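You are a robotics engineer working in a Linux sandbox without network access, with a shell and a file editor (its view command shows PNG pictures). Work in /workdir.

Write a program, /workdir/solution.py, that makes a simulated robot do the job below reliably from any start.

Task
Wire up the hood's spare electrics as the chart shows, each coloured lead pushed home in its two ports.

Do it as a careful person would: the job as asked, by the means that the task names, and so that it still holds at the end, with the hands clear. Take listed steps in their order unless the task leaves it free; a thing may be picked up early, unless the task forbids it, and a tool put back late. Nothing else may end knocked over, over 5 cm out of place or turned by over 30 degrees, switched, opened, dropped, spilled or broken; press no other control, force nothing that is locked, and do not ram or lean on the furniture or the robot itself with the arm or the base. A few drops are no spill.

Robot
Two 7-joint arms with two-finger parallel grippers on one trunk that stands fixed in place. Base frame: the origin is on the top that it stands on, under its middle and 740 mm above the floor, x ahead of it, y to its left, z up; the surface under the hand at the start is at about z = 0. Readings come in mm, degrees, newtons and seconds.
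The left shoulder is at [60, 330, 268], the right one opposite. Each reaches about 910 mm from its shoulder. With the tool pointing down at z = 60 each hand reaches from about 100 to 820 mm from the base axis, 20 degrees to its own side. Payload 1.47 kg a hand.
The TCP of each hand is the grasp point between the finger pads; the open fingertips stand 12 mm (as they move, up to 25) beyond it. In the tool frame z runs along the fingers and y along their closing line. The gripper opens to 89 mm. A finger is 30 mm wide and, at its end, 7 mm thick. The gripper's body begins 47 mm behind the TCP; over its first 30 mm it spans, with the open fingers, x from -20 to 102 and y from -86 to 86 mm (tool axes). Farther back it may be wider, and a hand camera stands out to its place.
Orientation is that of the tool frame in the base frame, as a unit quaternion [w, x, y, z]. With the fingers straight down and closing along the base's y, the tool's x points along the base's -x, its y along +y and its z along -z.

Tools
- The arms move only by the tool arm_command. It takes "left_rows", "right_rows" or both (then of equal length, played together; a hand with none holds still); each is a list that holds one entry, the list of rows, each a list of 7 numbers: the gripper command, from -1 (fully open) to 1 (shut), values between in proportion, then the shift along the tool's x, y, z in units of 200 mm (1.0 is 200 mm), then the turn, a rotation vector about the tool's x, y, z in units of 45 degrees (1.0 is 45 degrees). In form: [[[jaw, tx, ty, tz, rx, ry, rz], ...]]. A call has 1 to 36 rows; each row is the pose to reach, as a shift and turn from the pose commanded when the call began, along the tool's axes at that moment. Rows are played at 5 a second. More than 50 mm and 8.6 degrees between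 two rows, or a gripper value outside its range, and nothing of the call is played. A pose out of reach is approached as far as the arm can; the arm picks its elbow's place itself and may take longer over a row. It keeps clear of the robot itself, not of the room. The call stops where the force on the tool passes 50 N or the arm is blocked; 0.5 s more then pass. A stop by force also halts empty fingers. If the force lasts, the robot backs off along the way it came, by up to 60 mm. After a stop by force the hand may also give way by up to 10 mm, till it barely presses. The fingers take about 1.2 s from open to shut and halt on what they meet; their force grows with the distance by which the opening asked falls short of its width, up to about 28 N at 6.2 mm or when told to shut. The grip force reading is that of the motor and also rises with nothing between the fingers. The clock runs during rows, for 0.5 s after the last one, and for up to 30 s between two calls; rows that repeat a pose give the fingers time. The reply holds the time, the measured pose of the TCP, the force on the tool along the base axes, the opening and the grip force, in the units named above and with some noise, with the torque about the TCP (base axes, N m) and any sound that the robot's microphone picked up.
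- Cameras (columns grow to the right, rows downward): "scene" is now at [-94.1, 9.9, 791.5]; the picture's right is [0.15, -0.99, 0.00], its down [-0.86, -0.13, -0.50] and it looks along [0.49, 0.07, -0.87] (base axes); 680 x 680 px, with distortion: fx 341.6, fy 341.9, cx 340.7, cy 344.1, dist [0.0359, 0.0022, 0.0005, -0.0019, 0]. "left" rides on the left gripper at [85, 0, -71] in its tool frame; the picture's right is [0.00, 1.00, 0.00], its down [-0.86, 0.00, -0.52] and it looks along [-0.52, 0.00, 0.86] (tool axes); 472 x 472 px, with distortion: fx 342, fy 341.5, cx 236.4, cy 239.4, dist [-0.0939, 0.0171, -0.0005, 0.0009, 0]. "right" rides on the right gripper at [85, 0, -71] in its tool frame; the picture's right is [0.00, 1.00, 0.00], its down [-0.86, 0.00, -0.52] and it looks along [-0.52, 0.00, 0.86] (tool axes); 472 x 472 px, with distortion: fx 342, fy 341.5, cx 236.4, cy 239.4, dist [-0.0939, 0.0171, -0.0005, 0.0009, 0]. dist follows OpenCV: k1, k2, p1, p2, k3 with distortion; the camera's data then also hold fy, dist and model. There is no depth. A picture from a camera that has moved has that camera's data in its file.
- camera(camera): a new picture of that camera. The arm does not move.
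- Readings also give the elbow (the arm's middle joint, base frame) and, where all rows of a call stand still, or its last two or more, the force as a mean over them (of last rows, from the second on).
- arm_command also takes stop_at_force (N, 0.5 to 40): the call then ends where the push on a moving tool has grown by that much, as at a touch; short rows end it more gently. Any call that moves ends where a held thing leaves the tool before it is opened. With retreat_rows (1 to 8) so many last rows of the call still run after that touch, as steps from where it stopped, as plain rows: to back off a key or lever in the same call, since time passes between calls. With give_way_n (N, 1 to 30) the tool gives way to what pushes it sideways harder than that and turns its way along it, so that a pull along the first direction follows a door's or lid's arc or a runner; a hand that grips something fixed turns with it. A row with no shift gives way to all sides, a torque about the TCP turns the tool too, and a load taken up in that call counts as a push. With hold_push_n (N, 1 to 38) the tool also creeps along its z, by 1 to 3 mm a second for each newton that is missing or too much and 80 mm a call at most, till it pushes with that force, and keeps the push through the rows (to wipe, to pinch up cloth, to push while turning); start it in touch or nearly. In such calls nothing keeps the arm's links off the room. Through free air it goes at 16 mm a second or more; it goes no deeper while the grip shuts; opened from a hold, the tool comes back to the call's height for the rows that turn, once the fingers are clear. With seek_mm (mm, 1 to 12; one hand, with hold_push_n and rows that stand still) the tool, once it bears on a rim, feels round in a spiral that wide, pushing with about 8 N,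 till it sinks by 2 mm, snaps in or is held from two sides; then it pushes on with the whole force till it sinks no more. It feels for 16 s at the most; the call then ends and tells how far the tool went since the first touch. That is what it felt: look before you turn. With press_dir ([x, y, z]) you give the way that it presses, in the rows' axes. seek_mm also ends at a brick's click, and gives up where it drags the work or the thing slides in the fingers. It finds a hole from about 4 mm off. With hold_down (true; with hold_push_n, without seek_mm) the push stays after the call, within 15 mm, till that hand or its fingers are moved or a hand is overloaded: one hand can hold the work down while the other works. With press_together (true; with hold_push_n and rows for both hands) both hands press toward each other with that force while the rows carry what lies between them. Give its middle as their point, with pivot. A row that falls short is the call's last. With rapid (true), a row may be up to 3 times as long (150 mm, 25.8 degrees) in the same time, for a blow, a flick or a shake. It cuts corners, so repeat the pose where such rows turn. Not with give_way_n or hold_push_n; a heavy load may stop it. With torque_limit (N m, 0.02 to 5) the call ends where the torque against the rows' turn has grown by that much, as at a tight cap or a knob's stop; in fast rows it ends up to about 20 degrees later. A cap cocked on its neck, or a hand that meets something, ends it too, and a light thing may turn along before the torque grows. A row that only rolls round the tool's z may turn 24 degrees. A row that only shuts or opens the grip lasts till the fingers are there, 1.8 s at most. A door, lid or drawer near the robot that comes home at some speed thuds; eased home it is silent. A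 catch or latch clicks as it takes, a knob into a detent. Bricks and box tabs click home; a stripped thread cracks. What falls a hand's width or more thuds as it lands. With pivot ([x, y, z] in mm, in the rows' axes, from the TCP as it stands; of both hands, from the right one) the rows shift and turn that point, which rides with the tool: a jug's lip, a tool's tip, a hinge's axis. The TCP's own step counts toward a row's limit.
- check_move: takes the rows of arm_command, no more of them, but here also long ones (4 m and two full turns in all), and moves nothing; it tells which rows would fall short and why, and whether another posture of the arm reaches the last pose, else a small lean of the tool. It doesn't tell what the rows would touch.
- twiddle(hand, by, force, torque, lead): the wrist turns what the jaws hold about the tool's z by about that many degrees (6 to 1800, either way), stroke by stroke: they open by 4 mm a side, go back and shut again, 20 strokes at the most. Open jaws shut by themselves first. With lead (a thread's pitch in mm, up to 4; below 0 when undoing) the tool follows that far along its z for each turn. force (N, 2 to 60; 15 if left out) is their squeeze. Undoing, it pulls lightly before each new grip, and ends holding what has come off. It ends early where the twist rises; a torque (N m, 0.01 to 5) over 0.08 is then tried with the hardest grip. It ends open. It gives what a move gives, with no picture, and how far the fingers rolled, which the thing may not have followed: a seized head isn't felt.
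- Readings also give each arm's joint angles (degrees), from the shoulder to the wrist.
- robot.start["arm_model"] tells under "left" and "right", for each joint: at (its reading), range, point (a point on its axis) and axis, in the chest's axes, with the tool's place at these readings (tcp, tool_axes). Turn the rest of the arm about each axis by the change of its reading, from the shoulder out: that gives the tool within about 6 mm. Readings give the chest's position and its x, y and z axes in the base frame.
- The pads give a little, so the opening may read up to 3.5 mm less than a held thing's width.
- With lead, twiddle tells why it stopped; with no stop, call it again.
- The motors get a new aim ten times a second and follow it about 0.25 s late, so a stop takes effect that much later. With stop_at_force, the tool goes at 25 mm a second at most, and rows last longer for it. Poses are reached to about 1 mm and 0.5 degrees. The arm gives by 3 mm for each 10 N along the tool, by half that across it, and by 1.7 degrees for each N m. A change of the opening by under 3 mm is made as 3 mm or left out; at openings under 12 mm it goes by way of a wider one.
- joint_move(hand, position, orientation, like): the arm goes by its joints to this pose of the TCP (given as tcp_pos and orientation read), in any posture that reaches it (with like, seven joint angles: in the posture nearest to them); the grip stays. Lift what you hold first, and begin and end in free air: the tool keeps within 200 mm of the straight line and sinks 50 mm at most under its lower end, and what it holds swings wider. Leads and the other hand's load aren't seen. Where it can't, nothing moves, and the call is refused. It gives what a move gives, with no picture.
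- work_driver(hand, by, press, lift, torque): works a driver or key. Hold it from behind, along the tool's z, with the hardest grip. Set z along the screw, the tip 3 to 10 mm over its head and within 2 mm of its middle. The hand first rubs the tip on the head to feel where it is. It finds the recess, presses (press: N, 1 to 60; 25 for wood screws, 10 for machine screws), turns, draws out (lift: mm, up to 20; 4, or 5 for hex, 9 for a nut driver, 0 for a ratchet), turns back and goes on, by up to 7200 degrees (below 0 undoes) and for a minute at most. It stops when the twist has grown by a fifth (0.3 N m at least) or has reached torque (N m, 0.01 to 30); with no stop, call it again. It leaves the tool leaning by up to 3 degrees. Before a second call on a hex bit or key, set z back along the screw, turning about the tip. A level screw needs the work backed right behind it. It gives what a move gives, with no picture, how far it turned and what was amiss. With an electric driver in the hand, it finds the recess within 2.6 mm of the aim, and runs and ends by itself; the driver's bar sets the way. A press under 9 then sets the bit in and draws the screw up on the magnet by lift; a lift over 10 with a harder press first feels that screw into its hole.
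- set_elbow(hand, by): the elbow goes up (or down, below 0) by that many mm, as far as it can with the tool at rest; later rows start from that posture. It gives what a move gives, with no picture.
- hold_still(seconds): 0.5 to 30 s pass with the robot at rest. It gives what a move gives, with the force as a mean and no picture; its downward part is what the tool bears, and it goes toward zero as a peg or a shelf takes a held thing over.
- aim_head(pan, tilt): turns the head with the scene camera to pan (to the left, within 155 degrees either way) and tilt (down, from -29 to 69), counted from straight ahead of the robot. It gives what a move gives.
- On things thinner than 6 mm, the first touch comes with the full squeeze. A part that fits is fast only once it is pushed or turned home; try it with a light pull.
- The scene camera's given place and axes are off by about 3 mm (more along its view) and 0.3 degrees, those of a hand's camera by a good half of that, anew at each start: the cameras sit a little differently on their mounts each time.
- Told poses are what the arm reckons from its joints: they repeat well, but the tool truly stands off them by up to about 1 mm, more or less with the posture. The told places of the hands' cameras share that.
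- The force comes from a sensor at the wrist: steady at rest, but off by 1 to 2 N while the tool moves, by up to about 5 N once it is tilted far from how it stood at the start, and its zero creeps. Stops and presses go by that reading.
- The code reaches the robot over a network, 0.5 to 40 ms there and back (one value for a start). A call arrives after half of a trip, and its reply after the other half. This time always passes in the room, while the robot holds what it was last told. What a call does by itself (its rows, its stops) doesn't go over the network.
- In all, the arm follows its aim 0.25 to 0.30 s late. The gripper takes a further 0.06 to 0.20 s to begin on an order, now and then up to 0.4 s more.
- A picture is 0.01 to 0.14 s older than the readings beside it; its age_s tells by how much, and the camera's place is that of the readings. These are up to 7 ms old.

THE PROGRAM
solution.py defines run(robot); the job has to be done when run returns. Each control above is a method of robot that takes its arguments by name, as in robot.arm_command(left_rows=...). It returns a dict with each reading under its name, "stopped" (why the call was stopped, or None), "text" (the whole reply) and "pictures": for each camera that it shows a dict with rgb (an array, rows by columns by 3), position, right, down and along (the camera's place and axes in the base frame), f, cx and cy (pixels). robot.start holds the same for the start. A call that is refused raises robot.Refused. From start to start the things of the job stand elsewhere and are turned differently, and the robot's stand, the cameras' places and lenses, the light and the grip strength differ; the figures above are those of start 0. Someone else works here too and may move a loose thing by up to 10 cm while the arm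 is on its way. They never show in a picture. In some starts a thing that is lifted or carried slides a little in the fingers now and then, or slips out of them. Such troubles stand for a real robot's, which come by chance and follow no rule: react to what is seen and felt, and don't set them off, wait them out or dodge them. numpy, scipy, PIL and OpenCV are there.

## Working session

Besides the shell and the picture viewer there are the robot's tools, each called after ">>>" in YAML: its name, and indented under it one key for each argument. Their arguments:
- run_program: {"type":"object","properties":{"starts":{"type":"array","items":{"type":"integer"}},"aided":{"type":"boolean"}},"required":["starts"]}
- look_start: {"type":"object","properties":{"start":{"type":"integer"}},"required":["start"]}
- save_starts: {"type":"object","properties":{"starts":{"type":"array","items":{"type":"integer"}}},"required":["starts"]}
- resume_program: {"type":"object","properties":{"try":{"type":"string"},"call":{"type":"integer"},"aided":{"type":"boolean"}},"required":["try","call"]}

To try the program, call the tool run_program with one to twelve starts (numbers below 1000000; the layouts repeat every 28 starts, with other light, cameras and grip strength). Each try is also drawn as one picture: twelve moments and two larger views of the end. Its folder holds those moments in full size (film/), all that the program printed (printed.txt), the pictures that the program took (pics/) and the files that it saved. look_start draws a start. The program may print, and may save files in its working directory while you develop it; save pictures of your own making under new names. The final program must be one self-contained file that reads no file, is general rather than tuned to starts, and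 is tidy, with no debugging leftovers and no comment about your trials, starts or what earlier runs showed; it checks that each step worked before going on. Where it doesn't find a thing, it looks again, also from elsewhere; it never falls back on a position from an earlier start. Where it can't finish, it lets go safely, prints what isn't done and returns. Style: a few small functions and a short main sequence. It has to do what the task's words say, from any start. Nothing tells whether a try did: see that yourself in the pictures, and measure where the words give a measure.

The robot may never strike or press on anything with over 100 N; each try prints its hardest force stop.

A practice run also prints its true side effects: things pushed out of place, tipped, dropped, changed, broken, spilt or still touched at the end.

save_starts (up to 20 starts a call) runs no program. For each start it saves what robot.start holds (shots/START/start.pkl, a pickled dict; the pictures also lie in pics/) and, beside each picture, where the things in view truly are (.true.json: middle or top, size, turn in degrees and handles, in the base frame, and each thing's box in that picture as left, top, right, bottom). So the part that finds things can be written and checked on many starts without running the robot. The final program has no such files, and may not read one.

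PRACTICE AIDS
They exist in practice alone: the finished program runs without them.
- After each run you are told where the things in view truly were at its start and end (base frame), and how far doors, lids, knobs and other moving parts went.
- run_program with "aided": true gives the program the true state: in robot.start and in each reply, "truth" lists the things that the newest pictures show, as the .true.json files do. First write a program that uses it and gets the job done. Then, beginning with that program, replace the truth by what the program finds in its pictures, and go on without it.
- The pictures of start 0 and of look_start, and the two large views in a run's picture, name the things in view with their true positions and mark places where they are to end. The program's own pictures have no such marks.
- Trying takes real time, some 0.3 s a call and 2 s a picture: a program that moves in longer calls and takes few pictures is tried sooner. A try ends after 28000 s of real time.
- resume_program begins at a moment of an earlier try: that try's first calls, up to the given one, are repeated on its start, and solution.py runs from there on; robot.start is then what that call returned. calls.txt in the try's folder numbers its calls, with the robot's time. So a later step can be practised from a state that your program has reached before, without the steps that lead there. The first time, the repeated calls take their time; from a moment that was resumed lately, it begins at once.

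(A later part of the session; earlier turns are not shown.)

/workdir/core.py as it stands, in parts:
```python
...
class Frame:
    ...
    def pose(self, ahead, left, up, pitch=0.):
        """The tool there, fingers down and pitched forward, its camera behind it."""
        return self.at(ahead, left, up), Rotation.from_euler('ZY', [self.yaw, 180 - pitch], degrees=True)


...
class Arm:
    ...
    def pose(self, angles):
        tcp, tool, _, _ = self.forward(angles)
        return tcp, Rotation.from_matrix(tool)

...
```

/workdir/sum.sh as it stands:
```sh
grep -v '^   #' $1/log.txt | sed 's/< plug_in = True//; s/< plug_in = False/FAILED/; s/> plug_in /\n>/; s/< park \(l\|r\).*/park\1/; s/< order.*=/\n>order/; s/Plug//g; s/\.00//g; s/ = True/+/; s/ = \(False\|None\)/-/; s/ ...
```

```bash
cd /workdir; for s in 36 119; do echo "== $s"; sh sum.sh runs/016_start$s 1300 ; done
```

```text
== 36
 
>order (purple blue brown pink green) 
> purple v3 ((-65,315 y-22) (-78,281 y-22 s0.86)) rgrasp+ push235+s 
> purple v4 ((-25,307 y9)) DRAW#70 rgrasp+ pop push15-(seek#90) ->((-220,-180 y0 s1)) v5 ((-176,-204 y-29) (-212,-143 y-83 s0.86)) rgrasp+ push15+ v6 ((-174,-200 y-62)) rgrasp+ push235+(seek#132) 
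> blue v7 ((-57,75 y0) (-62,109 y9 s0.88)) rgrasp+ push135+ 
> blue v8 ((-45,70 y-15)) CHECK#162 lgrasp+ push330+ 
> brown v9 ((-100,173 y12)) LAY40#183 rgrasp+ v10 C84+0:2->(F(-220,-30 y0) F(-250,-210 y0) 440) v11 ((-196,-84 y-54)) rgrasp+ push105+s 
> brown v12 ((-187,-202 y-86)) DRAW#226 rgrasp+ pop push105+ ->((-220,-30 y0 s1)) v13 ((-212,-29 y-90)) CHECK#251 B9+24:27 lgrasp+ push360-(seek#266) v14 ((-213,18 y-88)) CHECK#281 lgrasp+ STOP10#289 v15 ((-214,54 y-85)) CHECK#302 B9+24:28 lgrasp+ STOP10#310 v16 ((-224,94 y-78)) DRAW#319 lgrasp+ pop push105+ ->((-250,-0 y0 s1)) v17 ((-230,9 y-78)) CHECK#347 CHECK#349 DRAW#349 rgrasp+ pop push105+s ->((-250,90 y0 s1)) v19 ((-212,9 y-64)) CHECK#378 CHECK#380 DRAW#380 CHECK#382 none CHECK#384 CHECK#386 DRAW#386 CHECK#388 none FAILED 
> pink v20 ((-140,109 y-2 s0.70) (-140,121 y-10 s0.70)) LAY40#392 rgrasp+ v21 C74+0:1->(F(-220,-90 y0) F(-250,-240 y0) 440) v22 ((-198,-141 y-96)) B9+24:39 rgrasp-#419 v23 ((-200,-141 y-103)) B9+36:40 rgrasp+ push75+(seek#439) 
> pink v24 ((-240,-218 y-118)) rgrasp+ push205+ 
> green v25 ((-82,390 y-14) (-73,425 y-15 s0.91)) lgrasp+ push300+ 
> green v26 ((-59,427 y38)) DRAW#498 rgrasp+ pop push300+s ->((-220,90 y0 s1)) v27 ((-213,129 y-98)) B9+60:29 rgrasp+ push45+s 
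>order (white black yellow red orange) 
> white v30 ((-49,-102 y-16) (-63,-131 y-30 s0.76)) rgrasp+ push-45+ 
> white v31 ((-58,-134 y-12)) rgrasp+ push-205+ 
> black v32 ((-163,-266 y-12) (-156,-230 y-19 s0.84)) rgrasp+ push-295+ 
> black v33 ((-115,-198 y48)) rgrasp+ push-75+s 
> yellow v34 ((-153,-99 y14) (-156,-153 y5 s0.78)) B9+36:28 rgrasp+ STOP10#635 v35 ((-166,-107 y0) (-169,-148 y4 s0.85)) B9+36:23 rgrasp+ push-325+ 
> yellow v36 ((-168,-117 y-8)) B9+36:24 rgrasp+ push-135+s 
> red v37 ((-66,2 y28) (-55,-31 y30 s0.84)) rgrasp+ push-105+ 
> red v38 ((-55,-31 y33)) DRAW#698 rgrasp+ pop push-105+ ->((-250,-270 y0 s1)) v43 ((-135,-75 y47)) DRAW#738 rgrasp+ pop push-105+ ->((-250,-210 y0 s1)) v48 ((-150,-70 y57)) DRAW#782 rgrasp+ pop push-265+ ->((-220,-150 y0 s1)) v53 ((-139,-76 y56)) B9+36:43 rgrasp+ push-105+s 
> orange v54 ((-175,-366 y13) (-183,-330 y13 s0.79)) rgrasp+ push-235+ 
> orange v55 ((-149,-381 y-66)) rgrasp+ push-15+ 
> check -1.75 -0.75 -1.75 -2.75 0.25 -0.25 -1.25 -0.25 0.75 -2.25 -1.5 1.25 0.25 -1.5 0.25 -0.5 -1.5 -1.25 -0.5 inf rgrasp+ press-205+ < check- 
>order (brown) 
> brown v62 ((-236,43 y-82)) CHECK#929 DRAW#929 lgrasp+ pop push105+ ->((-220,-30 y0 s1)) v67 ((-41,97 y44 s0.75)) DRAW#969 lgrasp+ pop push105+ ->((-220,30 y0 s1)) v74 ((-141,-61 y-41)) lgrasp+ push360-(seek#1034) v75 ((-171,-35 y-35)) CHECK#1049 CHECK#1051 DRAW#1051 lgrasp+ pop push105+ ->((-250,-0 y0 s1)) v76 ((-207,34 y127)) DRAW#1074 rgrasp+ pop push105+ ->((-250,60 y0 s1)) v77 ((-207,71 y109)) DRAW#1096 rgrasp+ pop push105+ ->((-220,90 y0 s1)) v78 ((-187,91 y90)) DRAW#1116 rgrasp+ pop push105+ ->((-220,-30 y0 s1)) v79 ((-187,8 y140)) DRAW#1136 rgrasp+ pop ELBOW#1144 off 147 push105+ ->((-250,-0 y0 s1)) FAILED 
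>order ()
> check -1.75 -0.75 -1.75 -1.75 -0.75 -0.75 -0.75 -0.5 1.25 -0.5 -1.75 0.25 -0.5 0.25 0.25 -0.5 -1.25 -0.5 -0.5 inf lgrasp+ press-45+ < check- 
>order (brown) 
> brown v86 ((-204,29 y131)) DRAW#1196 rgrasp+ pop push105+ ->((-220,-30 y0 s1)) v87 ((-186,7 y139)) DRAW#1216 rgrasp+ pop push105+ ->((-220,30 y0 s1)) v88 ((-189,44 y108)) DRAW#1236 rgrasp+ pop ELBOW#1244 off 145 push105+ ->((-250,-0 y0 s1)) v89 ((-206,28 y129)) DRAW#1256 rgrasp+ pop push105+ ->((-250,60 y0 s1)) v90 ((-207,69 y109)) DRAW#1276 rgrasp+ pop push105+ ->((-220,-30 y0 s1)) v91 ((-190,13 y140)) DRAW#1296 rgrasp+ pop push105+ ->((-220,90 y0 s1)) v92 ((-188,90 y90)) DRAW#1316 rgrasp+ pop ELBOW#1324 off 144 push105+ ->((-250,-0 y0 s1)) v93 ((-206,28 y129)) DRAW#1336 rgrasp+ pop push105+ ->((-250,60 y0 s1)) FAILED 
>order ()
> check -1.75 -1.0 -2.0 -1.0 -1.0 -1.0 -2.0 -0.25 0.75 -2.0 -1.5 -0.5 0.25 0.5 0.25 -1.25 -2.25 -1.25 -1.25 inf lgrasp+ press-45+ < check- real 5430 s 
 plain
   #64 joint_move REFUSED it found no way there; nothing moved
   #464 joint_move REFUSED it found no way there; nothing moved
   #489 joint_move REFUSED it found no way there; nothing moved
   #492 joint_move REFUSED it found no way there; nothing moved
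   #1031 t2442 L arm_c1 [-23.3, 360.0, 68.5] y-0 w12.1 F[-1, 0, 0] j[26, 147, 168, 170, -33, 110] el527 the left tool went since the first touch: [6.4, 6.5, 4.4] | stopped in row 1 (left hand): the arm was blocked (arm near the robot's body); the com
 t3464 
== 119
 
>order (pink purple blue brown green) 
> pink v3 ((-61,200 y-8) (-67,164 y-9 s0.87)) lgrasp+ push205+ 
> pink v4 ((-54,154 y-0)) B9+0:19 lgrasp+ push75+ 
> purple v5 ((-58,305 y-7) (-63,270 y-7 s0.86)) lgrasp+ push235+ 
> purple v6 ((-55,308 y12)) lgrasp+ push15+ 
> blue v7 ((-65,125 y6) (-61,89 y5 s0.87)) lgrasp+ push135+s 
> blue v8 ((-26,83 y7 s0.71)) DRAW#141 lgrasp+ pop ELBOW#151 off 126 push330+ ->((-250,180 y0 s1)) v9 ((-223,191 y-110)) lgrasp+ push135+s 
> brown v10 ((-144,159 y-21) (-130,219 y-16 s0.82)) B9+60:30 lgrasp+ STOP10#189 v11 ((-145,159 y-21) (-143,226 y-15 s0.82)) B9+60:39 lgrasp+ STOP10#204 pop v12 ((-144,229 y-10) (-144,159 y-19 s0.85)) B9+0:41 lgrasp+ push360+s 
> brown v13 ((-148,149 y-50)) DRAW#231 lgrasp+ pop push360+ ->((-220,180 y0 s1)) v14 ((-170,192 y-76)) DRAW#251 lgrasp+ pop push360+ ->((-220,120 y0 s1)) v15 ((-192,73 y-79)) lgrasp+ push105+ 
> green v16 ((-189,340 y32) (-204,355 y14 s0.89)) LAY40#289 rgrasp+ v17 C44+0:1->(F(-220,180 y0) F(-220,-0 y0) 440) v18 ((-224,48 y-29)) rgrasp+ push45+(seek#323) 
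> green v19 ((-220,195 y74)) lgrasp+ push300+s 
>order (yellow white orange black red) 
> yellow v22 ((-69,-190 y1) (-69,-155 y-0 s0.84)) rgrasp+ push-135+ 
> yellow v23 ((-59,-197 y-14)) rgrasp+ push-325+ 
> white v24 ((-89,-75 y13) (-81,-110 y12 s0.85)) rgrasp+ push-45+ 
> white v25 ((-67,-119 y-18)) rgrasp+ push-205+ 
> orange v26 ((-48,-297 y0) (-47,-261 y-0 s0.81)) rgrasp+ push-235+s 
> orange v27 ((-23,-284 y-20 s0.76)) DRAW#456 rgrasp+ pop push-235+ ->((-220,-30 y0 s1)) v28 ((-184,-90 y117)) DRAW#476 rgrasp+ pop push-235+s ->((-220,30 y0 s1)) v29 ((-195,-28 y126 s0.74)) B9+24:38 rgrasp+ push-15-(seek#511) rgrasp-#517 press-15- NOTFOUND NOTFOUND DRAW#613 rgrasp+ pop STOP10#623 push-235+s ->((-250,-0 y0 s1)) NOTFOUND NOTFOUND DRAW#720 rgrasp+ pop STOP10#730 push-235+s ->((-220,90 y0 s1)) NOTFOUND NOTFOUND DRAW#829 rgrasp+ pop STOP10#839 push-235-(seek#848) rgrasp-#854 press-235- ->((-250,-60 y0 s1)) NOTFOUND v93 ((-25,8 y7 s0.52)) LAY160#925 v94 none LAY300#929 v95 none FAILED 
> black v99 ((-134,-286 y3 s0.73) (-117,-263 y-9 s0.60)) B9+24:21 rgrasp+ push-295+s 
> black v100 ((-92,-228 y35)) rgrasp+ push-75+s 
> red v101 ((-68,8 y12) (-71,45 y10 s0.82)) rgrasp+ push-105+ 
> red v102 ((-83,38 y43 s0.76)) rgrasp+ push-265+s 
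> check -2.25 -2.25 -1.25 inf -1.25 -1.5 -2.5 -1.75 -0.5 -3.5 -2.25 -1.25 -0.5 -1.5 -0.5 -2.0 -2.0 -2.0 inf -1.25 lgrasp-#1054 press330- lgrasp+ press-15+ < check- 
>order (blue) 
> blue v109 ((-153,377 y68)) lgrasp+ push330+ 
>order (orange) 
> orange v113 ((-21,-218 y33 s0.66)) DRAW#1118 rgrasp+ STOP10#1125 STOP10#1126 STOP10#1127 ->((-220,-30 y0 s1)) NOTFOUND NOTFOUND FAILED
> check -1.25 -2.0 -2.0 inf -1.0 -1.75 -2.75 -1.75 -0.75 -3.75 -2.25 -1.25 -1.25 -1.25 -1.5 -2.5 -2.5 -1.5 -1.75 -1.5 lgrasp+ press-15+ < check- 
>order () 
>order (orange) 
> orange NOTFOUND DRAW#1335 rgrasp+ STOP10#1344 STOP10#1345 STOP10#1346 ->((-220,-30 y0 s1)) v156 ((-21,-218 y33 s0.65)) LAY40#1370 v157 none LAY300#1374 v158 none FAILED
> check -0.75 -2.75 -0.75 inf -0.75 -0.75 -1.75 -1.75 -0.75 -2.75 -2.5 -1.5 -0.5 -1.5 -1.5 -1.25 -2.25 -1.25 -1.25 -1.25 lgrasp+ press-15+ lgrasp-#1411 press15- lgrasp+ press235+ rgrasp+ press-295+ < check- real 3906 s 
 plain
 t2769 
```

```bash
cd /workdir && for s in 112 113 114 116 118 121 122 125 130 137; do echo "== $s"; sh sum.sh runs/016_start$s 500 | grep -v '^>order\|^ *$' | sed 's/^> check.* -\?[0-9.]* \(.grasp\|< check\)/check \1/'; done
```

```text
== 112
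> brown v3 ((-71,228 y-15) (-79,193 y-14 s0.85)) lgrasp+ push105+s 
> brown v4 ((-62,227 y31)) lgrasp+ push360+s 
> blue v5 ((-44,36 y2) (-45,72 y0 s0.89)) lgrasp+ push135+s 
> blue v6 ((-42,37 y-22)) lgrasp+ push330+s 
> pink v7 ((-136,124 y-35) (-157,94 y-36 s0.88)) lgrasp+ push75+s 
> pink v8 ((-73,143 y26)) B9+36:28 lgrasp+ push205+s 
> purple v9 ((-130,292 y-23) (-144,260 y-22 s0.84)) rgrasp+ push235+ 
> purple v10 ((-95,320 y39 s0.77)) DRAW#186 lgrasp+ pop push235+ ->((-220,60 y0 s1)) v11 ((-208,94 y-113)) B9+0:23 lgrasp+ push15+s 
> green v12 ((-68,428 y-11) (-76,392 y-11 s0.91)) lgrasp+ push300+s 
> green v13 ((-61,427 y34)) lgrasp+ push45+ 
> yellow v16 ((-87,-190 y-2) (-76,-154 y-6 s0.81)) rgrasp+ push-135+ 
> yellow v17 ((-72,-201 y-21)) rgrasp+ push-325+s 
> white v18 ((-73,-111 y18) (-86,-76 y9 s0.84)) rgrasp+ push-45+ 
> white v19 ((-61,-116 y-16)) rgrasp+ push-205+ 
> orange v20 ((-59,-249 y11 s0.79) (-52,-284 y12 s0.78)) rgrasp+ push-235+ 
> orange v21 ((-32,-288 y11 s0.79)) rgrasp+ push-15+ 
> red v22 ((-46,6 y-5) (-49,-30 y-6 s0.76)) B9+60:34 rgrasp-#391 v23 ((-45,5 y-5) (-48,-30 y-6 s0.81)) LAY40#398 rgrasp+ v24 C44+0:22->(F(-220,-90 y0) F(-220,90 y0) 440) v25 ((-216,-92 y3)) rgrasp+ push-105-(seek#432) rgrasp+ press-105+SNAP 
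> red v26 ((-222,61 y83)) rgrasp+ push-265+s 
> black v28 ((-105,-201 y-75 s0.61)) LAY40#476 rgrasp+ v29 C154+0:10->(F(-220,-120 y0) F(-220,60 y0) 440) v32 ((-180,63 y61)) rgrasp+ push-75+s 
> black v33 ((-117,-71 y55 s0.79)) DRAW#527 rgrasp+ pop push-295+ ->((-220,-90 y0 s1)) v34 ((-196,-117 y115)) DRAW#547 rgrasp+ pop push-295+ ->((-250,-90 y0 s1)) v35 ((-226,-130 y133)) rgrasp+ push-75+ 
check < check- real 1932 s 
 plain
   #164 joint_move REFUSED it found no way there; nothing moved
   #166 joint_move REFUSED it found no way there; nothing moved
 t1230 
== 113
> brown v3 ((-111,176 y24) (-125,210 y19 s0.86)) lgrasp+ push105+s 
> brown v4 ((-114,222 y31)) lgrasp+ push360+ 
> blue v5 ((-71,18 y-7) (-67,53 y-7 s0.89)) lgrasp+ push135+ 
> blue v6 ((-68,18 y-35)) lgrasp+ push330+s 
> pink v7 ((-71,139 y-52) (-91,98 y-43 s0.90)) lgrasp+ push75+ 
> pink v8 ((-39,156 y-10)) DRAW#143 lgrasp+ pop push205+ ->((-220,0 y0 s1)) v9 ((-211,19 y-108)) lgrasp+ push75+s 
> purple v10 ((-60,293 y-3) (-62,257 y-3 s0.85)) lgrasp+ push235+ 
> purple v11 ((-46,300 y5)) DRAW#200 lgrasp+ pop push235+ ->((-220,60 y0 s1)) v12 ((-203,25 y-104)) lgrasp+ push15+ 
> green v13 ((-58,433 y-9) (-63,397 y-8 s0.91)) lgrasp+ push300+s 
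> green v14 ((-53,430 y32)) lgrasp+ push45+s 
> white v17 ((-62,-141 y13) (-70,-106 y13 s0.88)) rgrasp+ push-45+ 
> white v18 ((-56,-142 y-26)) rgrasp+ push-205+s 
> black v19 ((-61,-256 y15) (-51,-290 y16 s0.81)) rgrasp+ push-295+ 
> black v20 ((-51,-246 y11)) rgrasp+ push-75+ 
> yellow v21 ((-57,-216 y9) (-62,-181 y8 s0.83)) B9+24:25 rgrasp+ push-325+s 
> yellow v22 ((-68,-183 y34 s0.75)) DRAW#380 rgrasp+ pop push-325+s ->((-220,-60 y0 s1)) v23 ((-188,-94 y91)) B9+60:26 rgrasp+ push-135+s 
> red v24 ((-98,-25 y0) (-98,-60 y2 s0.65)) B9+48:32 rgrasp+ push-105+s 
> red v25 ((-105,-12 y47)) rgrasp+ push-265+s 
> orange v26 ((-144,-369 y20) (-156,-335 y20 s0.82)) rgrasp+ push-235+s 
> orange v27 ((-105,-375 y-51)) rgrasp+ push-15+s 
check < check- real 1745 s 
 plain
 t1059 
== 114
> pink v3 ((-48,193 y6) (-44,157 y6 s0.88)) lgrasp+ push205+ 
> pink v4 ((-40,155 y-4)) lgrasp+ push75+ 
> blue v5 ((-58,19 y-8) (-61,51 y0 s0.88)) lgrasp+ push135+s 
> blue v6 ((-56,20 y-26)) lgrasp+ push330+ 
> purple v7 ((-47,299 y-8) (-43,334 y-9 s0.82)) B9+60:25 lgrasp+ push235+s 
> purple v8 ((-45,333 y16)) DRAW#143 lgrasp+ pop push235+ ->((-220,30 y0 s1)) v9 ((-218,75 y-112)) lgrasp+ push15+ 
> brown v10 ((-151,85 y5 s0.74) (-146,121 y6 s0.61)) B9+24:24 lgrasp+ push105+s 
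> brown v12 ((-146,144 y47)) B9+48:31 lgrasp-#212 v13 ((-135,174 y72)) DRAW#220 lgrasp+ pop push360+s ->((-220,180 y0 s1)) v14 ((-192,181 y-87)) B9+24:30 lgrasp+ push105+s 
> green v15 ((-143,382 y38) (-120,354 y38 s0.89)) lgrasp+ push300+ 
> green v16 ((-140,392 y58)) lgrasp+ push45+s 
> yellow v19 ((-38,-188 y-1) (-38,-224 y-0 s0.84)) rgrasp+ push-135+ 
> yellow v20 ((-38,-224 y-18)) rgrasp+ push-325+s 
> red v21 ((-51,-25 y-23) (-66,-58 y-21 s0.83)) rgrasp+ push-105+s 
> red v22 ((-45,-25 y16)) rgrasp+ push-265+s 
> white v23 ((-96,-108 y-9 s0.79) (-101,-143 y-10 s0.60)) rgrasp+ push-45+s 
> white NOTFOUND DRAW#449 rgrasp+ pop push-205+ ->((-220,0 y0 s1)) v34 ((-224,-28 y102)) rgrasp+ push-45+s 
> black v35 ((-111,-257 y12 s0.72) (-104,-292 y13 s0.69)) B9+36:35 rgrasp+ push-295+ 
> black v36 ((-110,-228 y42)) DRAW#508 rgrasp+ pop push-295+ ->((-220,-30 y0 s1)) v37 ((-187,-15 y74)) rgrasp+ push-75+ 
> orange v38 ((-141,-373 y6) (-145,-337 y5 s0.81)) rgrasp+ push-235+s 
> orange v39 ((-127,-380 y-59)) rgrasp+ LOST#578 push-15-(seek#578) rgrasp+ press-15+SNAP 
check rgrasp+ press-295+ rgrasp+ press-205+ < check- real 1934 s 
 plain
   #19 joint_move REFUSED it found no way there; nothing moved
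 t1277 
== 116
> brown v3 ((-77,212 y24) (-63,179 y24 s0.86)) lgrasp+ push105+s 
> brown v4 ((-68,219 y24)) lgrasp+ push360+s 
> pink v5 ((-46,125 y-36) (-68,100 y-40 s0.84)) LAY40#86 lgrasp+ v6 C74+0:1->(F(-220,60 y0) F(-220,240 y0) 440) v7 ((-189,79 y-29)) lgrasp+ push75-(seek#122) v8 ((-185,247 y65)) lgrasp+ push205+ 
> pink v9 ((-178,97 y-95)) lgrasp+ ELBOW#161 off 94 push75-(seek#164) v10 ((-167,111 y-99)) lgrasp+ push75-(seek#188) v11 ((-162,128 y-99)) B9+0:21 lgrasp+ push75+ 
> purple v12 ((-117,266 y-10) (-112,302 y-9 s0.82)) B9+36:33 lgrasp-#220 v13 ((-119,280 y11) (-112,301 y3 s0.80)) LAY40#228 lgrasp+ v14 C64+0:3->(F(-220,240 y0) F(-220,60 y0) 440) v15 ((-202,212 y-62)) lgrasp+ push235+ 
> purple v16 ((-223,93 y-96)) rgrasp+ push15+s 
> green v17 ((-47,386 y-9) (-42,421 y-9 s0.90)) lgrasp+ push300+s 
> green v18 ((-41,418 y26)) lgrasp+ push45+s 
> blue v19 ((-117,14 y-0) (-118,50 y-0 s0.84)) lgrasp+ push135+s 
> blue v20 ((-122,23 y-61)) lgrasp+ push330+s 
> black v23 ((-94,-253 y19) (-85,-279 y12 s0.81)) rgrasp+ push-295+s 
> black v24 ((-73,-232 y24)) DRAW#404 rgrasp+ pop push-75+ ->((-220,120 y0 s1)) v25 ((-205,146 y96 s0.78)) rgrasp+ push-295+s 
> yellow v26 ((-74,-214 y7) (-80,-179 y5 s0.85)) rgrasp+ push-135+ 
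> yellow v27 ((-22,-229 y3)) rgrasp+ push-325+ 
> white v28 ((-107,-112 y11) (-108,-144 y7 s0.77)) rgrasp+ push-45+ 
> white NOTFOUND DRAW#562 rgrasp+ pop push-205+ ->((-220,30 y0 s1)) v42 ((-226,-16 y105)) rgrasp+ push-45+ 
> red v43 ((-104,-28 y-0) (-105,-64 y-7 s0.72)) B9+48:28 rgrasp-#606 v44 ((-104,-29 y-0) (-104,-63 y-5 s0.69)) rgrasp+ push-105+s 
> red v46 ((-97,-54 y25)) DRAW#637 rgrasp+ pop push-105+ ->((-220,90 y0 s1)) v47 ((-220,47 y105)) rgrasp+ push-265+s 
> orange v48 ((-60,-360 y-4) (-59,-327 y3 s0.78)) B9+24:16 rgrasp+ push-235+s 
> orange v49 ((-72,-361 y-36)) rgrasp+ push-15+ 
check rgrasp+ press-45+ rgrasp+ press-205+ rgrasp+ press135+ < check- real 2564 s 
 plain
   #221 t492 L arm_c1 [-124.2, 263.0, 36.9] y-10 w2.5 F[1, 1, 1] j[28, 45, 124, 148, -39, 58] el429 stopped in row 1 (left hand): the force on the tool passed its limit at 50 N (the readings are from after the stop); the commanded pose is now the mea
 t1648 
== 118
> pink v3 ((-97,155 y-6) (-101,119 y-6 s0.89)) lgrasp+ push75+s 
> pink v4 ((-83,162 y33)) lgrasp+ push205+s 
> purple v5 ((-52,353 y11) (-45,318 y11 s0.88)) lgrasp+ push235+s 
> purple v6 ((-52,355 y10)) lgrasp+ push15+s 
> brown v7 ((-119,199 y5 s0.73) (-119,208 y-3 s0.71)) LAY40#118 lgrasp+ LOST#130 STOP10#130 v8 C124+0:1->(F(-220,30 y-40) F(-220,-150 y-40) 440) v9 ((-224,-11 y-111)) lgrasp+ push105+ 
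> brown v10 ((-242,-69 y-86)) lgrasp+ push360+ 
> blue v11 ((-110,20 y-13) (-100,56 y-17 s0.89)) B9+24:17 lgrasp+ push135+ 
> blue v12 ((-111,19 y-50)) lgrasp+ push330+s 
> green v13 ((-193,272 y136)) lgrasp+ push300+ 
> green v14 ((-116,237 y71 s0.63)) DRAW#231 lgrasp+ pop push300+ ->((-220,60 y0 s1)) v19 ((-148,78 y-51)) DRAW#269 lgrasp+ pop push300+ ->((-220,-0 y0 s1)) v20 ((-192,25 y-83)) lgrasp+ push45+ 
> yellow v23 ((-106,-214 y-5) (-103,-178 y-8 s0.84)) rgrasp+ push-135+ 
> yellow v24 ((-76,-230 y-14)) rgrasp+ push-325+ 
> red v25 ((-42,-55 y8) (-55,-23 y6 s0.83)) rgrasp+ push-105+s 
> red v26 ((-53,-22 y20)) rgrasp+ push-265+s 
> white v27 ((-89,-81 y58) (-64,-107 y31 s0.67)) rgrasp+ push-45+ 
> white v28 ((-24,-80 y9)) DRAW#422 rgrasp+ pop push-205+s ->((-220,-30 y0 s1)) v33 ((-110,-170 y-5 s0.70)) DRAW#463 rgrasp+ pop push-45+ ->((-250,-150 y0 s1)) v38 ((-111,-185 y-8)) DRAW#503 rgrasp+ pop push-205+s ->((-220,30 y0 s1)) v39 ((-211,-38 y73)) rgrasp+ push-45+s 
> orange v40 ((-90,-380 y-4) (-87,-344 y-4 s0.81)) rgrasp+ push-235+ 
> orange v41 ((-84,-379 y-41)) rgrasp+ push-15+ 
> black v42 ((-142,-285 y-0) (-138,-249 y-0 s0.64)) rgrasp+ push-295+ 
> black v43 ((-123,-216 y49)) B9+60:31 rgrasp-#606 v44 ((-107,-197 y53 s0.76)) DRAW#614 rgrasp+ pop push-295+ ->((-220,-120 y0 s1)) v46 ((-161,-13 y73)) rgrasp+ push-75+ 
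check rgrasp+ press-205+ < check- real 2541 s 
 plain
 t1426 
== 121
> brown v3 ((-123,216 y0) (-123,180 y0 s0.85)) lgrasp+ push105+ 
> brown v4 ((-111,224 y43)) lgrasp+ push360+ 
> blue v5 ((-69,70 y0) (-67,34 y2 s0.88)) lgrasp+ push135+s 
> blue v6 ((-62,35 y-25)) lgrasp+ push330+s 
> pink v7 ((-141,133 y-2) (-143,97 y-3 s0.89)) lgrasp+ push75+ 
> pink v8 ((-113,159 y49)) lgrasp+ push205+s 
> purple v9 ((-140,293 y-14) (-149,259 y-14 s0.84)) lgrasp+ push235+s 
> purple v10 ((-101,323 y42)) DRAW#182 lgrasp+ pop push235+s ->((-220,60 y0 s1)) v11 ((-209,82 y-108)) lgrasp+ push15+ 
> green v12 ((-62,396 y5) (-60,360 y6 s0.84)) B9+36:19 lgrasp+ push300+ 
> green v13 ((-73,396 y31)) lgrasp+ push45+s 
> white v16 ((-80,-98 y4) (-77,-134 y4 s0.86)) rgrasp+ push-45+ 
> white v17 ((-70,-136 y-26)) rgrasp+ push-205+s 
> yellow v18 ((-133,-214 y-10) (-128,-179 y-11 s0.81)) CHECK#309 B9+60:31 rgrasp-#315 v19 ((-136,-221 y-27) (-115,-184 y-19 s0.78)) rgrasp+ push-325-(seek#337) rgrasp-#343 press-325- v20 ((-108,-168 y45 s0.69)) B9+48:27 rgrasp+ push-135+ 
> yellow v22 ((-36,-315 y-38 s0.78)) DRAW#376 rgrasp+ pop push-135+ ->((-220,60 y0 s1)) v23 ((-209,12 y114)) rgrasp+ push-325+s 
> black v24 ((-65,-255 y-48) (-101,-201 y-87 s0.78)) B9+60:38 rgrasp-#420 v25 ((-102,-223 y-80 s0.76) (-65,-256 y-27 s0.71)) LAY40#428 lgrasp+ v26 C84+0:2->(F(-220,0 y0) F(-220,180 y0) 440) v27 ((-184,21 y28)) rgrasp+ push-75+ 
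> black v28 ((-216,136 y79)) rgrasp+ push-295+ 
> red v29 ((-68,-24 y4) (-61,-60 y9 s0.81)) rgrasp+ push-105+s 
> red v30 ((-42,-62 y41)) DRAW#508 rgrasp+ pop push-265+ ->((-220,-30 y0 s1)) v31 ((-205,-66 y102)) rgrasp+ push-105+s 
> orange v32 ((-78,-388 y29) (-95,-357 y28 s0.81)) rgrasp+ push-235+ 
> orange v33 ((-67,-387 y-39)) rgrasp+ push-15+s 
check lgrasp+ press135+ < check- real 2032 s 
 plain
   #316 t638 R arm_c1 [-135.4, -176.5, 35.5] y-11 w8.0 F[-1, 0, 4] j[-20, -119, 141, 145, -33, 64] el-279 stopped in row 1 (right hand): the force on the tool passed its limit at 52 N (the readings are from after the stop); the commanded pose is now 
 t1286 
== 122
> brown v3 ((-45,181 y-0) (-45,217 y-0 s0.87)) B9+0:27 lgrasp+ push105+ 
> brown v4 ((-42,215 y24)) lgrasp+ push360+ 
> pink v5 ((-91,106 y-8) (-86,142 y-8 s0.86)) B9+24:19 lgrasp+ push75+ 
> pink v6 ((-78,154 y29)) B9+36:26 lgrasp+ push205+s 
> blue v7 ((-79,21 y-12) (-72,56 y-12 s0.89)) lgrasp+ push135+s 
> blue v8 ((-86,23 y-40)) lgrasp+ push330+s 
> purple v9 ((-96,263 y-26) (-80,296 y-26 s0.83)) LAY40#163 rgrasp+ v10 C64+0:2->(F(-220,180 y0) F(-220,-0 y0) 440) v11 ((-210,26 y-52)) rgrasp+ push15+s 
> purple v12 ((-193,144 y58)) lgrasp+ push235+s 
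> green v13 ((-110,360 y-19) (-97,393 y-20 s0.91)) lgrasp+ push300+s 
> green v14 ((-79,399 y34)) lgrasp+ push45+s 
> white v17 ((-80,-88 y7) (-75,-124 y7 s0.84)) rgrasp+ push-45+ 
> white v18 ((-67,-128 y-23)) rgrasp+ push-205+ 
> yellow v19 ((-121,-206 y24) (-134,-172 y24 s0.71)) rgrasp+ push-325+s 
> yellow v20 ((-132,-173 y56 s0.73)) B9+24:19 rgrasp+ push-135+s 
> black v21 ((-45,-264 y1 s0.73) (-48,-227 y-4 s0.68)) rgrasp+ push-295+s 
> black v22 ((-38,-224 y-6 s0.70)) DRAW#366 rgrasp+ pop push-295+ ->((-220,-30 y0 s1)) v23 ((-202,-52 y94)) rgrasp+ push-75+s 
> red v24 ((-113,-17 y3) (-115,-52 y-4 s0.78)) B9+24:18 rgrasp+ push-105+ 
> red v25 ((-110,-5 y48)) rgrasp+ push-265+ 
> orange v26 ((-27,-415 y-31) (-9,-384 y-31 s0.77)) LAY40#445 rgrasp+ v27 C84+0:3->(F(-220,-0 y0) F(-220,180 y0) 440) v28 ((-197,50 y51 s0.77)) rgrasp+ push-15+ 
> orange v39 ((-149,206 y56 s0.77)) B9+60:37 rgrasp+ push-235+s 
check rgrasp+ press-45+ < check- real 1815 s 
 plain
 t1188 
== 125
> pink v3 ((-52,149 y-31) (-66,115 y-28 s0.89)) lgrasp+ push75+s 
> pink v4 ((-31,146 y-20)) lgrasp+ push205+ 
> blue v5 ((-52,31 y-12) (-44,66 y-13 s0.89)) lgrasp+ push135+s 
> blue v6 ((-39,70 y-38 s0.77)) DRAW#113 lgrasp+ pop ELBOW#123 off 124 push330+ ->((-250,180 y0 s1)) v7 ((-226,193 y-112)) lgrasp+ push135+s 
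> purple v8 ((-89,263 y38) (-111,292 y37 s0.88)) B9+36:26 lgrasp+ push235+s 
> purple v9 ((-82,261 y57)) DRAW#173 lgrasp+ pop push235+ ->((-220,60 y0 s1)) v10 ((-211,1 y-95)) lgrasp+ push15+s 
> green v11 ((-77,410 y26) (-61,377 y25 s0.90)) lgrasp+ push300+s 
> green v12 ((-77,409 y36)) lgrasp+ push45+s 
> brown v13 ((-125,145 y-23 s0.78)) LAY40#256 lgrasp+ v14 C94+0:1->(F(-220,180 y0) F(-220,0 y0) 440) v15 ((-219,40 y-34)) lgrasp+ push105+s 
> brown v16 ((-166,183 y9)) B9+36:24 lgrasp+ push360+s 
> white v19 ((-57,-80 y3) (-55,-117 y2 s0.82)) rgrasp+ push-45+ 
> white v20 ((-52,-118 y-14)) rgrasp+ push-205+ 
> black v21 ((-50,-293 y0 s0.77) (-49,-257 y-0 s0.77)) rgrasp+ push-295+ 
> black v22 ((-46,-254 y-0 s0.70)) rgrasp+ push-75+ 
> orange v23 ((-73,-339 y0) (-73,-375 y0 s0.80)) rgrasp+ push-235+s 
> orange v24 ((-80,-373 y-40)) rgrasp+ push-15+ 
> yellow v25 ((-130,-186 y-21) (-143,-220 y-20 s0.74)) CHECK#441 B9+48:28 rgrasp-#447 v26 ((-130,-186 y-22) (-143,-222 y-21 s0.76)) LAY40#455 lgrasp+ v27 C64+0:2->(F(-220,0 y0) F(-220,180 y0) 440) v28 ((-207,29 y-10)) rgrasp+ push-135-(seek#493) rgrasp+ press-135+SNAP 
> yellow v30 ((-216,109 y93)) rgrasp+ push-325+ 
> red v31 ((-110,-4 y-4) (-108,-40 y2 s0.80)) rgrasp+ push-105+ 
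> red v32 ((-108,4 y47)) rgrasp+ push-265+ 
check < check- real 1951 s 
 plain
   #250 joint_move REFUSED it found no way there; nothing moved
 t1230 
== 130
> pink v3 ((-76,118 y-6) (-72,154 y-6 s0.90)) lgrasp+ push75+s 
> pink v4 ((-63,157 y24)) lgrasp+ push205+s 
> purple v5 ((-58,312 y-15) (-67,277 y-15 s0.87)) lgrasp+ push235+ 
> purple v6 ((-51,313 y15)) lgrasp+ push15+s 
> green v7 ((-69,393 y-21) (-81,360 y-21 s0.90)) lgrasp+ push300+s 
> green v8 ((-58,394 y26)) lgrasp+ push45+s 
> brown v9 ((-150,188 y-8) (-145,223 y-9 s0.83)) lgrasp+ push105+s 
> brown v10 ((-136,237 y58)) lgrasp+ push360+ 
> blue v11 ((-94,23 y-0) (-95,60 y-0 s0.85)) rgrasp+ push135+s 
> blue v12 ((-91,21 y-43)) rgrasp+ push330+s 
> yellow v15 ((-113,-176 y-10) (-119,-211 y-9 s0.85)) rgrasp+ push-135+s 
> yellow v16 ((-105,-225 y-45)) rgrasp+ push-325+s 
> white v17 ((-90,-99 y0) (-89,-135 y0 s0.87)) rgrasp+ push-45+ 
> white v18 ((-83,-138 y-32 s0.73)) rgrasp+ push-205+s 
> red v19 ((-80,-15 y0) (-83,-50 y0 s0.62)) B9+48:26 rgrasp+ push-105+s 
> red v20 ((-79,-11 y35)) rgrasp+ push-265+s 
> black v21 ((-158,-286 y8) (-183,-248 y-6 s0.77)) rgrasp+ push-295-(seek#392) rgrasp+ press-295+SNAP 
> black v22 ((-178,-244 y-11 s0.69)) B9+24:18 rgrasp+ push-75+s 
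> orange v23 ((-230,-380 y-71)) B9+24:17 rgrasp+ push-235+s 
> orange v24 ((-126,-192 y19 s0.73)) DRAW#447 rgrasp+ pop push-15+ ->((-220,180 y0 s1)) v25 ((-206,143 y69)) rgrasp+ push-235+s 
check rgrasp+ press-205+ rgrasp+ press-45+ < check- real 1698 s 
 plain
 t1082 
== 137
> brown v3 ((-72,217 y31) (-54,186 y31 s0.86)) lgrasp+ push105+ 
> brown v4 ((-72,217 y32)) lgrasp+ push360+s 
> pink v5 ((-104,128 y17) (-98,94 y11 s0.89)) lgrasp+ push75+s 
> pink v6 ((-88,148 y36)) B9+24:19 lgrasp+ push205+s 
> purple v7 ((-83,275 y27) (-99,306 y27 s0.76)) B9+0:29 lgrasp+ push235+s 
> purple v8 ((-88,322 y32 s0.73)) CHECK#139 B9+60:29 rgrasp+ push15+ 
> green v9 ((-41,407 y-6) (-45,372 y-5 s0.91)) B9+24:17 lgrasp-#163 v10 ((-41,407 y-6) (-44,371 y-5 s0.90)) lgrasp+ push300+ 
> green v11 ((-35,367 y40)) DRAW#188 lgrasp+ pop push300+s ->((-220,60 y0 s1)) v12 ((-198,97 y-93)) B9+36:23 lgrasp+ push45+ 
> blue v13 ((-103,15 y4) (-105,50 y4 s0.90)) B9+48:34 lgrasp+ push135+ 
> blue v14 ((-110,10 y-50)) lgrasp+ push330+s 
> white v17 ((-68,-104 y14) (-59,-139 y14 s0.83)) rgrasp+ push-45+s 
> white v18 ((-57,-141 y-22 s0.79)) rgrasp+ push-205+ 
> yellow v19 ((-159,-193 y-11) (-153,-157 y-10 s0.85)) B9+36:18 rgrasp+ push-135+s 
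> yellow v20 ((-172,-194 y-13)) rgrasp+ LEANT#347 push-325+s LEANT#348 LEANT#349 
> black v21 ((-46,-210 y-24) (-63,-243 y-27 s0.82)) rgrasp+ push-295+ 
> black v23 ((-21,-201 y-0)) DRAW#377 rgrasp+ pop push-295+ ->((-220,-90 y0 s1)) v24 ((-186,-82 y75)) B9+60:33 rgrasp+ push-75+s 
> red v25 ((-103,-24 y5)) rgrasp+ push-105+s 
> red v27 ((-84,-67 y18)) DRAW#439 rgrasp+ pop push-265+ ->((-220,-90 y0 s1)) v28 ((-202,-110 y104)) B9+36:20 rgrasp+ push-105+ 
> orange v29 ((-65,-413 y11) (-71,-378 y10 s0.81)) rgrasp+ push-235+s 
> orange v30 ((-60,-408 y-42)) rgrasp+ push-15+s 
check lgrasp+ press-45+ < check- real 1702 s 
 plain
   #347 t697 R arm_c1 [-17.3, -326.1, 65.4] y1 w11.9 F[-2, 4, -5] j[-51, -104, 122, 126, -65, 54] el-494 the right tool went since the first touch: [14.2, -0.4, 0.8] | the right forearm leant on something, up to 57 N | heard: snap | hardest press of 
   #348 t699 R arm_c1 [-16.9, -326.6, 65.9] y1 w22.1 F[-1, -1, 0] j[-51, -104, 122, 126, -65, 54] el-494 the right forearm leant on something, up to 29 N | hardest press of base, trunk or arm so far: 54 N
   #349 t700 R arm_c2 [-28.5, -326.2, 64.9] y1 w22.1 F[-1, -1, -1] j[-50, -103, 125, 126, -64, 55] el-496 the right forearm leant on something, up to 11 N | hardest press of base, trunk or arm so far: 54 N
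 t1112 
```

```bash
cd /workdir && cat > seg.sh <<'EOF'
# sh seg.sh RUN FROM TO [width]
awk -v a=$2 -v b=$3 '/^   #[0-9]/{n=substr($1,2)+0} n>=a&&n<=b' runs/$1/log.txt | grep -v '# holds\|# took' | sed 's/^   //; s/ t[0-9]* / /; s/arm_c/c/; s/the commanded pose.*//; s/stopped in row/STOP/; s/ (\(left\|right\) hand)//; s/the force on the tool changed by as much as was asked/F/; s/the \(left\|right\) tool went since the first touch/went/; s/, /,/g' | cut -c1-${4:-170}
EOF
sh seg.sh 016_start137 334 350; echo; sh seg.sh 016_start119 498 520; echo;  sh seg.sh 016_start119 838 858;  echo; sh seg.sh 016_start119 1120 1130
```

```text
#335 R c1 [-116.6,-189.0,180.0] y0 w21.8 F[-1,0,0] j[26,79,120,164,-68,50] el-384 
find v20 (Plug(-172,-194 y-13 s0.88))
#337 R joint [-180.4,-191.9,169.9] y-13 w21.8 F[0,-1,-1] j[-15,-27,141,171,-53,65] el-377 
#339 R c3 [-180.7,-192.6,79.4] y-13 w21.8 F[0,-1,-1] j[-3,-55,147,175,-35,60] el-321 
#340 R c15 [-180.8,-192.3,28.4] y-13 w21.8 F[-1,0,-1] j[-18,-104,151,143,-29,98] el-333 
#341 R c1 [-180.7,-192.4,28.4] y-13 w11.9 F[-1,0,0] j[-18,-104,151,143,-29,98] el-333 
rgrasp+
#342 R c7 [-180.5,-192.1,28.4] y-13 w11.9 F[0,0,0] j[-18,-104,151,143,-29,98] el-333 STOP 4: F; 
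#343 R c8 [-194.8,-189.4,91.5] y-13 w11.9 F[-1,0,-1] j[-21,-69,150,151,-42,93] el-383 
#344 R c27 [-39.0,-325.5,64.1] y-0 w11.6 F[-1,-1,-1] j[-43,-98,135,124,-54,61] el-493 
#345 R c9 [-34.7,-325.8,63.8] y-0 w11.6 F[-1,-1,-1] j[-44,-99,134,124,-55,61] el-493 STOP 6: F; 
#346 R c1 [-34.7,-325.8,63.9] y-0 w11.6 F[-1,-1,-1] j[-44,-99,134,124,-55,61] el-493 
LEANT#347
#347 R c1 [-17.3,-326.1,65.4] y1 w11.9 F[-2,4,-5] j[-51,-104,122,126,-65,54] el-494 went: [14.2,-0.4,0.8] | the right forearm leant on something,up to 57 N | heard: snap 
# pushed grip_z 28.4 dz 1.3 calls 3 end [-19.2,-325.6,65.4]
push-325+s
LEANT#348
#348 R c1 [-16.9,-326.6,65.9] y1 w22.1 F[-1,-1,0] j[-51,-104,122,126,-65,54] el-494 the right forearm leant on something,up to 29 N | hardest press of base,trunk or arm s
LEANT#349
#349 R c2 [-28.5,-326.2,64.9] y1 w22.1 F[-1,-1,-1] j[-50,-103,125,126,-64,55] el-496 the right forearm leant on something,up to 11 N | hardest press of base,trunk or arm 
#350 R c3 [-28.0,-326.6,107.2] y1 w22.1 F[-1,0,-1] j[-48,-97,123,131,-68,52] el-497 hardest press of base,trunk or arm so far: 54 N

#498 R joint [-175.6,-54.9,169.6] y125 w21.8 F[1,0,1] j[10,-95,128,-167,-54,-102] el-168 
B9+24:38
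#500 R c3 [-175.6,-55.4,79.5] y125 w21.8 F[1,0,1] j[22,-71,135,-149,-43,-121] el-109 
#501 R c21 [-189.5,-35.5,28.6] y125 w21.8 F[1,0,1] j[27,-59,137,-140,-36,-126] el-83 
#502 R c1 [-189.6,-35.5,28.6] y126 w12.2 F[1,0,1] j[26,-59,137,-140,-36,-126] el-84 
rgrasp+
#503 R c7 [-189.3,-35.3,28.4] y126 w11.5 F[1,0,2] j[26,-58,137,-140,-36,-126] el-84 STOP 6: F; 
#504 R c10 [-167.9,-67.7,91.7] y125 w11.5 F[1,0,1] j[18,-73,135,-155,-42,-118] el-130 
#505 R c22 [-43.2,-16.6,64.8] y-0 w12.2 F[0,0,0] j[61,-77,109,-114,-70,-21] el11 
#506 R c9 [-35.3,-16.2,64.9] y-0 w11.5 F[0,0,1] j[62,-76,107,-114,-70,-21] el9 STOP 8: F; 
#507 R c1 [-35.3,-16.2,64.9] y-0 w11.5 F[0,0,0] j[62,-76,107,-114,-70,-21] el9 
#508 R c1 [-24.4,-15.3,59.5] y-1 w11.5 F[-15,1,2] j[66,-70,93,-118,-79,-16] el-4 went: [10.4,1.1,-5.6]
#509 R c14 [-18.2,-15.0,57.2] y-0 w11.5 F[-1,0,1] j[67,-70,90,-118,-81,-15] el-8 STOP 8: F; 
#510 R c1 [-18.2,-15.0,57.2] y-0 w11.5 F[0,0,1] j[67,-70,90,-118,-81,-15] el-8 
#511 R c1 [-17.7,-14.9,60.8] y-1 w12.2 F[-8,-9,0] j[64,-68,90,-119,-79,-14] el-14 went: [0.4,0.1,3.8]
# pushed grip_z 28.4 dz -4.0 calls 6 end [-15.8,-14.3,60.8]
push-15-(seek#511)
#512 R c1 [-16.5,-11.6,64.9] y-1 w21.8 F[-3,-2,-1] j[63,-67,91,-118,-79,-16] el-18 
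#513 R c3 [-27.5,-10.9,66.6] y-1 w22.1 F[1,-1,1] j[61,-68,95,-118,-78,-16] el-14 
#514 R c3 [-27.3,-12.7,113.0] y-1 w22.1 F[1,0,1] j[58,-70,93,-122,-82,-14] el-22 
#515 R c2 [-28.7,-15.5,175.6] y-1 w22.1 F[1,0,1] j[50,-69,89,-130,-85,-8] el-45 
#516 R c2 [-24.7,-14.5,110.3] y-0 w22.1 F[1,0,1] j[48,-69,102,-128,-66,-13] el-32 
#517 R c11 [-24.4,-12.2,67.8] y-0 w22.1 F[0,0,1] j[51,-64,104,-124,-62,-15] el-26 
#518 R c1 [-24.0,-12.3,70.6] y-0 w0.0 F[-1,-2,7] j[51,-65,104,-125,-62,-14] el-26 
#519 R c1 [-21.5,-8.9,76.6] y-1 w22.1 F[1,0,1] j[49,-64,104,-124,-61,-16] el-33 
#520 R c2 [-29.6,-8.5,76.3] y-1 w22.1 F[1,0,1] j[48,-65,106,-124,-60,-16] el-33 

#838 R c36 [-168.0,-103.1,352.5] y20 w12.2 F[0,0,0] j[31,152,120,156,-74,39] el-351 
#839 R c12 [-203.5,-54.5,418.9] y28 w12.2 F[0,0,0] j[30,160,110,154,-80,44] el-340 STOP 11: F; 
STOP10#839
#840 R c36 [-62.2,-225.1,135.8] y2 w12.2 F[1,0,1] j[26,77,123,148,-54,34] el-335 
#841 R c9 [-39.8,-234.9,63.1] y1 w11.5 F[0,0,2] j[36,62,121,137,-49,41] el-344 
#842 R c9 [-29.0,-233.7,62.4] y1 w11.5 F[0,0,1] j[37,61,118,136,-50,41] el-344 STOP 9: F; 
#843 R c9 [-21.1,-233.9,60.9] y1 w11.5 F[-15,1,1] j[40,60,115,136,-53,40] el-346 
#844 R c1 [-21.4,-234.0,62.1] y1 w11.5 F[-1,0,2] j[40,60,115,136,-53,41] el-346 
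#845 R c1 [-20.0,-229.5,58.7] y0 w11.5 F[-6,-4,-2] j[41,58,114,136,-53,41] el-341 went: [1.0,4.7,-2.6]
#846 R c9 [-18.0,-229.3,58.3] y0 w11.5 F[-2,-2,2] j[42,58,112,136,-56,41] el-340 STOP 8: F; 
#847 R c1 [-18.0,-229.2,58.3] y0 w11.5 F[-1,-2,2] j[42,58,112,136,-56,41] el-340 
#848 R c1 [-17.9,-235.7,51.1] y0 w11.5 F[-9,-2,14] j[42,55,112,135,-55,42] el-332 went: [-0.1,-6.6,-7.5]
# pushed grip_z 26.5 dz -12.0 calls 7 end [-15.9,-235.1,51.1]
push-235-(seek#848)
#849 R c1 [-17.7,-240.8,39.5] y0 w21.8 F[-5,1,2] j[42,52,113,132,-54,45] el-326 
#850 R c3 [-27.3,-243.2,39.6] y0 w22.1 F[1,-1,1] j[40,52,116,133,-53,46] el-325 
#851 R c3 [-27.9,-240.3,96.0] y0 w22.1 F[0,-1,1] j[35,58,113,139,-59,40] el-324 
#852 R c2 [-28.7,-237.7,159.0] y0 w22.1 F[1,-1,1] j[30,63,109,145,-66,35] el-318 
#853 R c2 [-24.6,-239.5,93.2] y0 w22.1 F[0,-1,1] j[33,59,116,141,-54,38] el-328 
#854 R c11 [-24.6,-242.6,51.2] y0 w22.1 F[0,-1,1] j[36,54,117,136,-49,42] el-329 
#855 R c1 [-24.6,-242.5,51.1] y0 w0.0 F[0,-1,1] j[36,54,117,136,-49,42] el-329 
#856 R c1 [-22.1,-249.5,39.9] y0 w22.1 F[0,-1,1] j[37,51,118,133,-48,45] el-324 
#857 R c2 [-29.9,-249.8,39.9] y0 w22.1 F[1,-1,1] j[36,53,120,132,-48,46] el-325 
#858 R c3 [-30.0,-246.8,96.4] y0 w22.1 F[1,-1,1] j[32,59,117,140,-54,40] el-324 

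#1121 R c2 [-21.9,-15.7,104.6] y0 w22.1 F[1,-1,1] j[34,-31,96,-160,-56,13] el-98 
#1122 R c11 [-22.2,-15.8,62.8] y0 w21.8 F[1,0,1] j[38,-29,97,-157,-51,11] el-91 
#1123 R c1 [-22.3,-12.6,62.8] y-1 w13.1 F[2,6,1] j[38,-29,97,-157,-51,12] el-90 
rgrasp+
#1124 R c15 [-41.0,-12.2,65.4] y-0 w12.2 F[20,8,-1] j[34,-30,103,-158,-47,13] el-94 
#1125 R c36 [-51.6,-11.7,71.7] y0 w6.7 F[-11,-1,10] j[33,-30,104,-158,-48,13] el-96 STOP 2: F; 
STOP10#1125
#1126 R c12 [-51.5,-11.8,71.8] y0 w6.7 F[1,0,2] j[33,-30,104,-158,-48,13] el-96 STOP 2: F; 
STOP10#1126
#1127 R c8 [-51.9,-11.7,72.5] y0 w6.7 F[-1,-1,3] j[33,-30,104,-158,-49,13] el-96 STOP 2: F; 
STOP10#1127
#1128 R c11 [-51.9,-11.6,72.3] y0 w6.7 F[0,0,2] j[33,-30,104,-158,-49,13] el-96 STOP 3: F; 
#1129 R c1 [-51.4,-11.7,72.4] y0 w22.1 F[1,-1,1] j[33,-30,104,-158,-49,13] el-96 
#1130 R c2 [-51.5,-11.5,106.9] y0 w22.1 F[1,-1,1] j[30,-32,102,-160,-53,14] el-103 
```

```bash
cd /workdir && python lv.py raw 119:29,30,93,113,166,167
```

```text
Traceback (most recent call last):
  File "/workdir/lv.py", line 30, in <module>
    V=lv(f'{d}/view{int(n):03d}.pkl'); ims+=draw(V,min(1.5,620/V.known.shape[1]),both=sys.argv[1]=='both',title=f'{r}:{n}')
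  File "/workdir/lv.py", line 5, in lv
    pic,o,y,a=pickle.load(open(f,'rb')); pic['rgb']=cv2.imdecode(pic['rgb'],1); V=TopView(pic,Frame(o,y),*a); V.pic=pic; return V
                          ~~~~^^^^^^^^
FileNotFoundError: [Errno 2] No such file or directory: 'runs/016_start119/view166.pkl'
```

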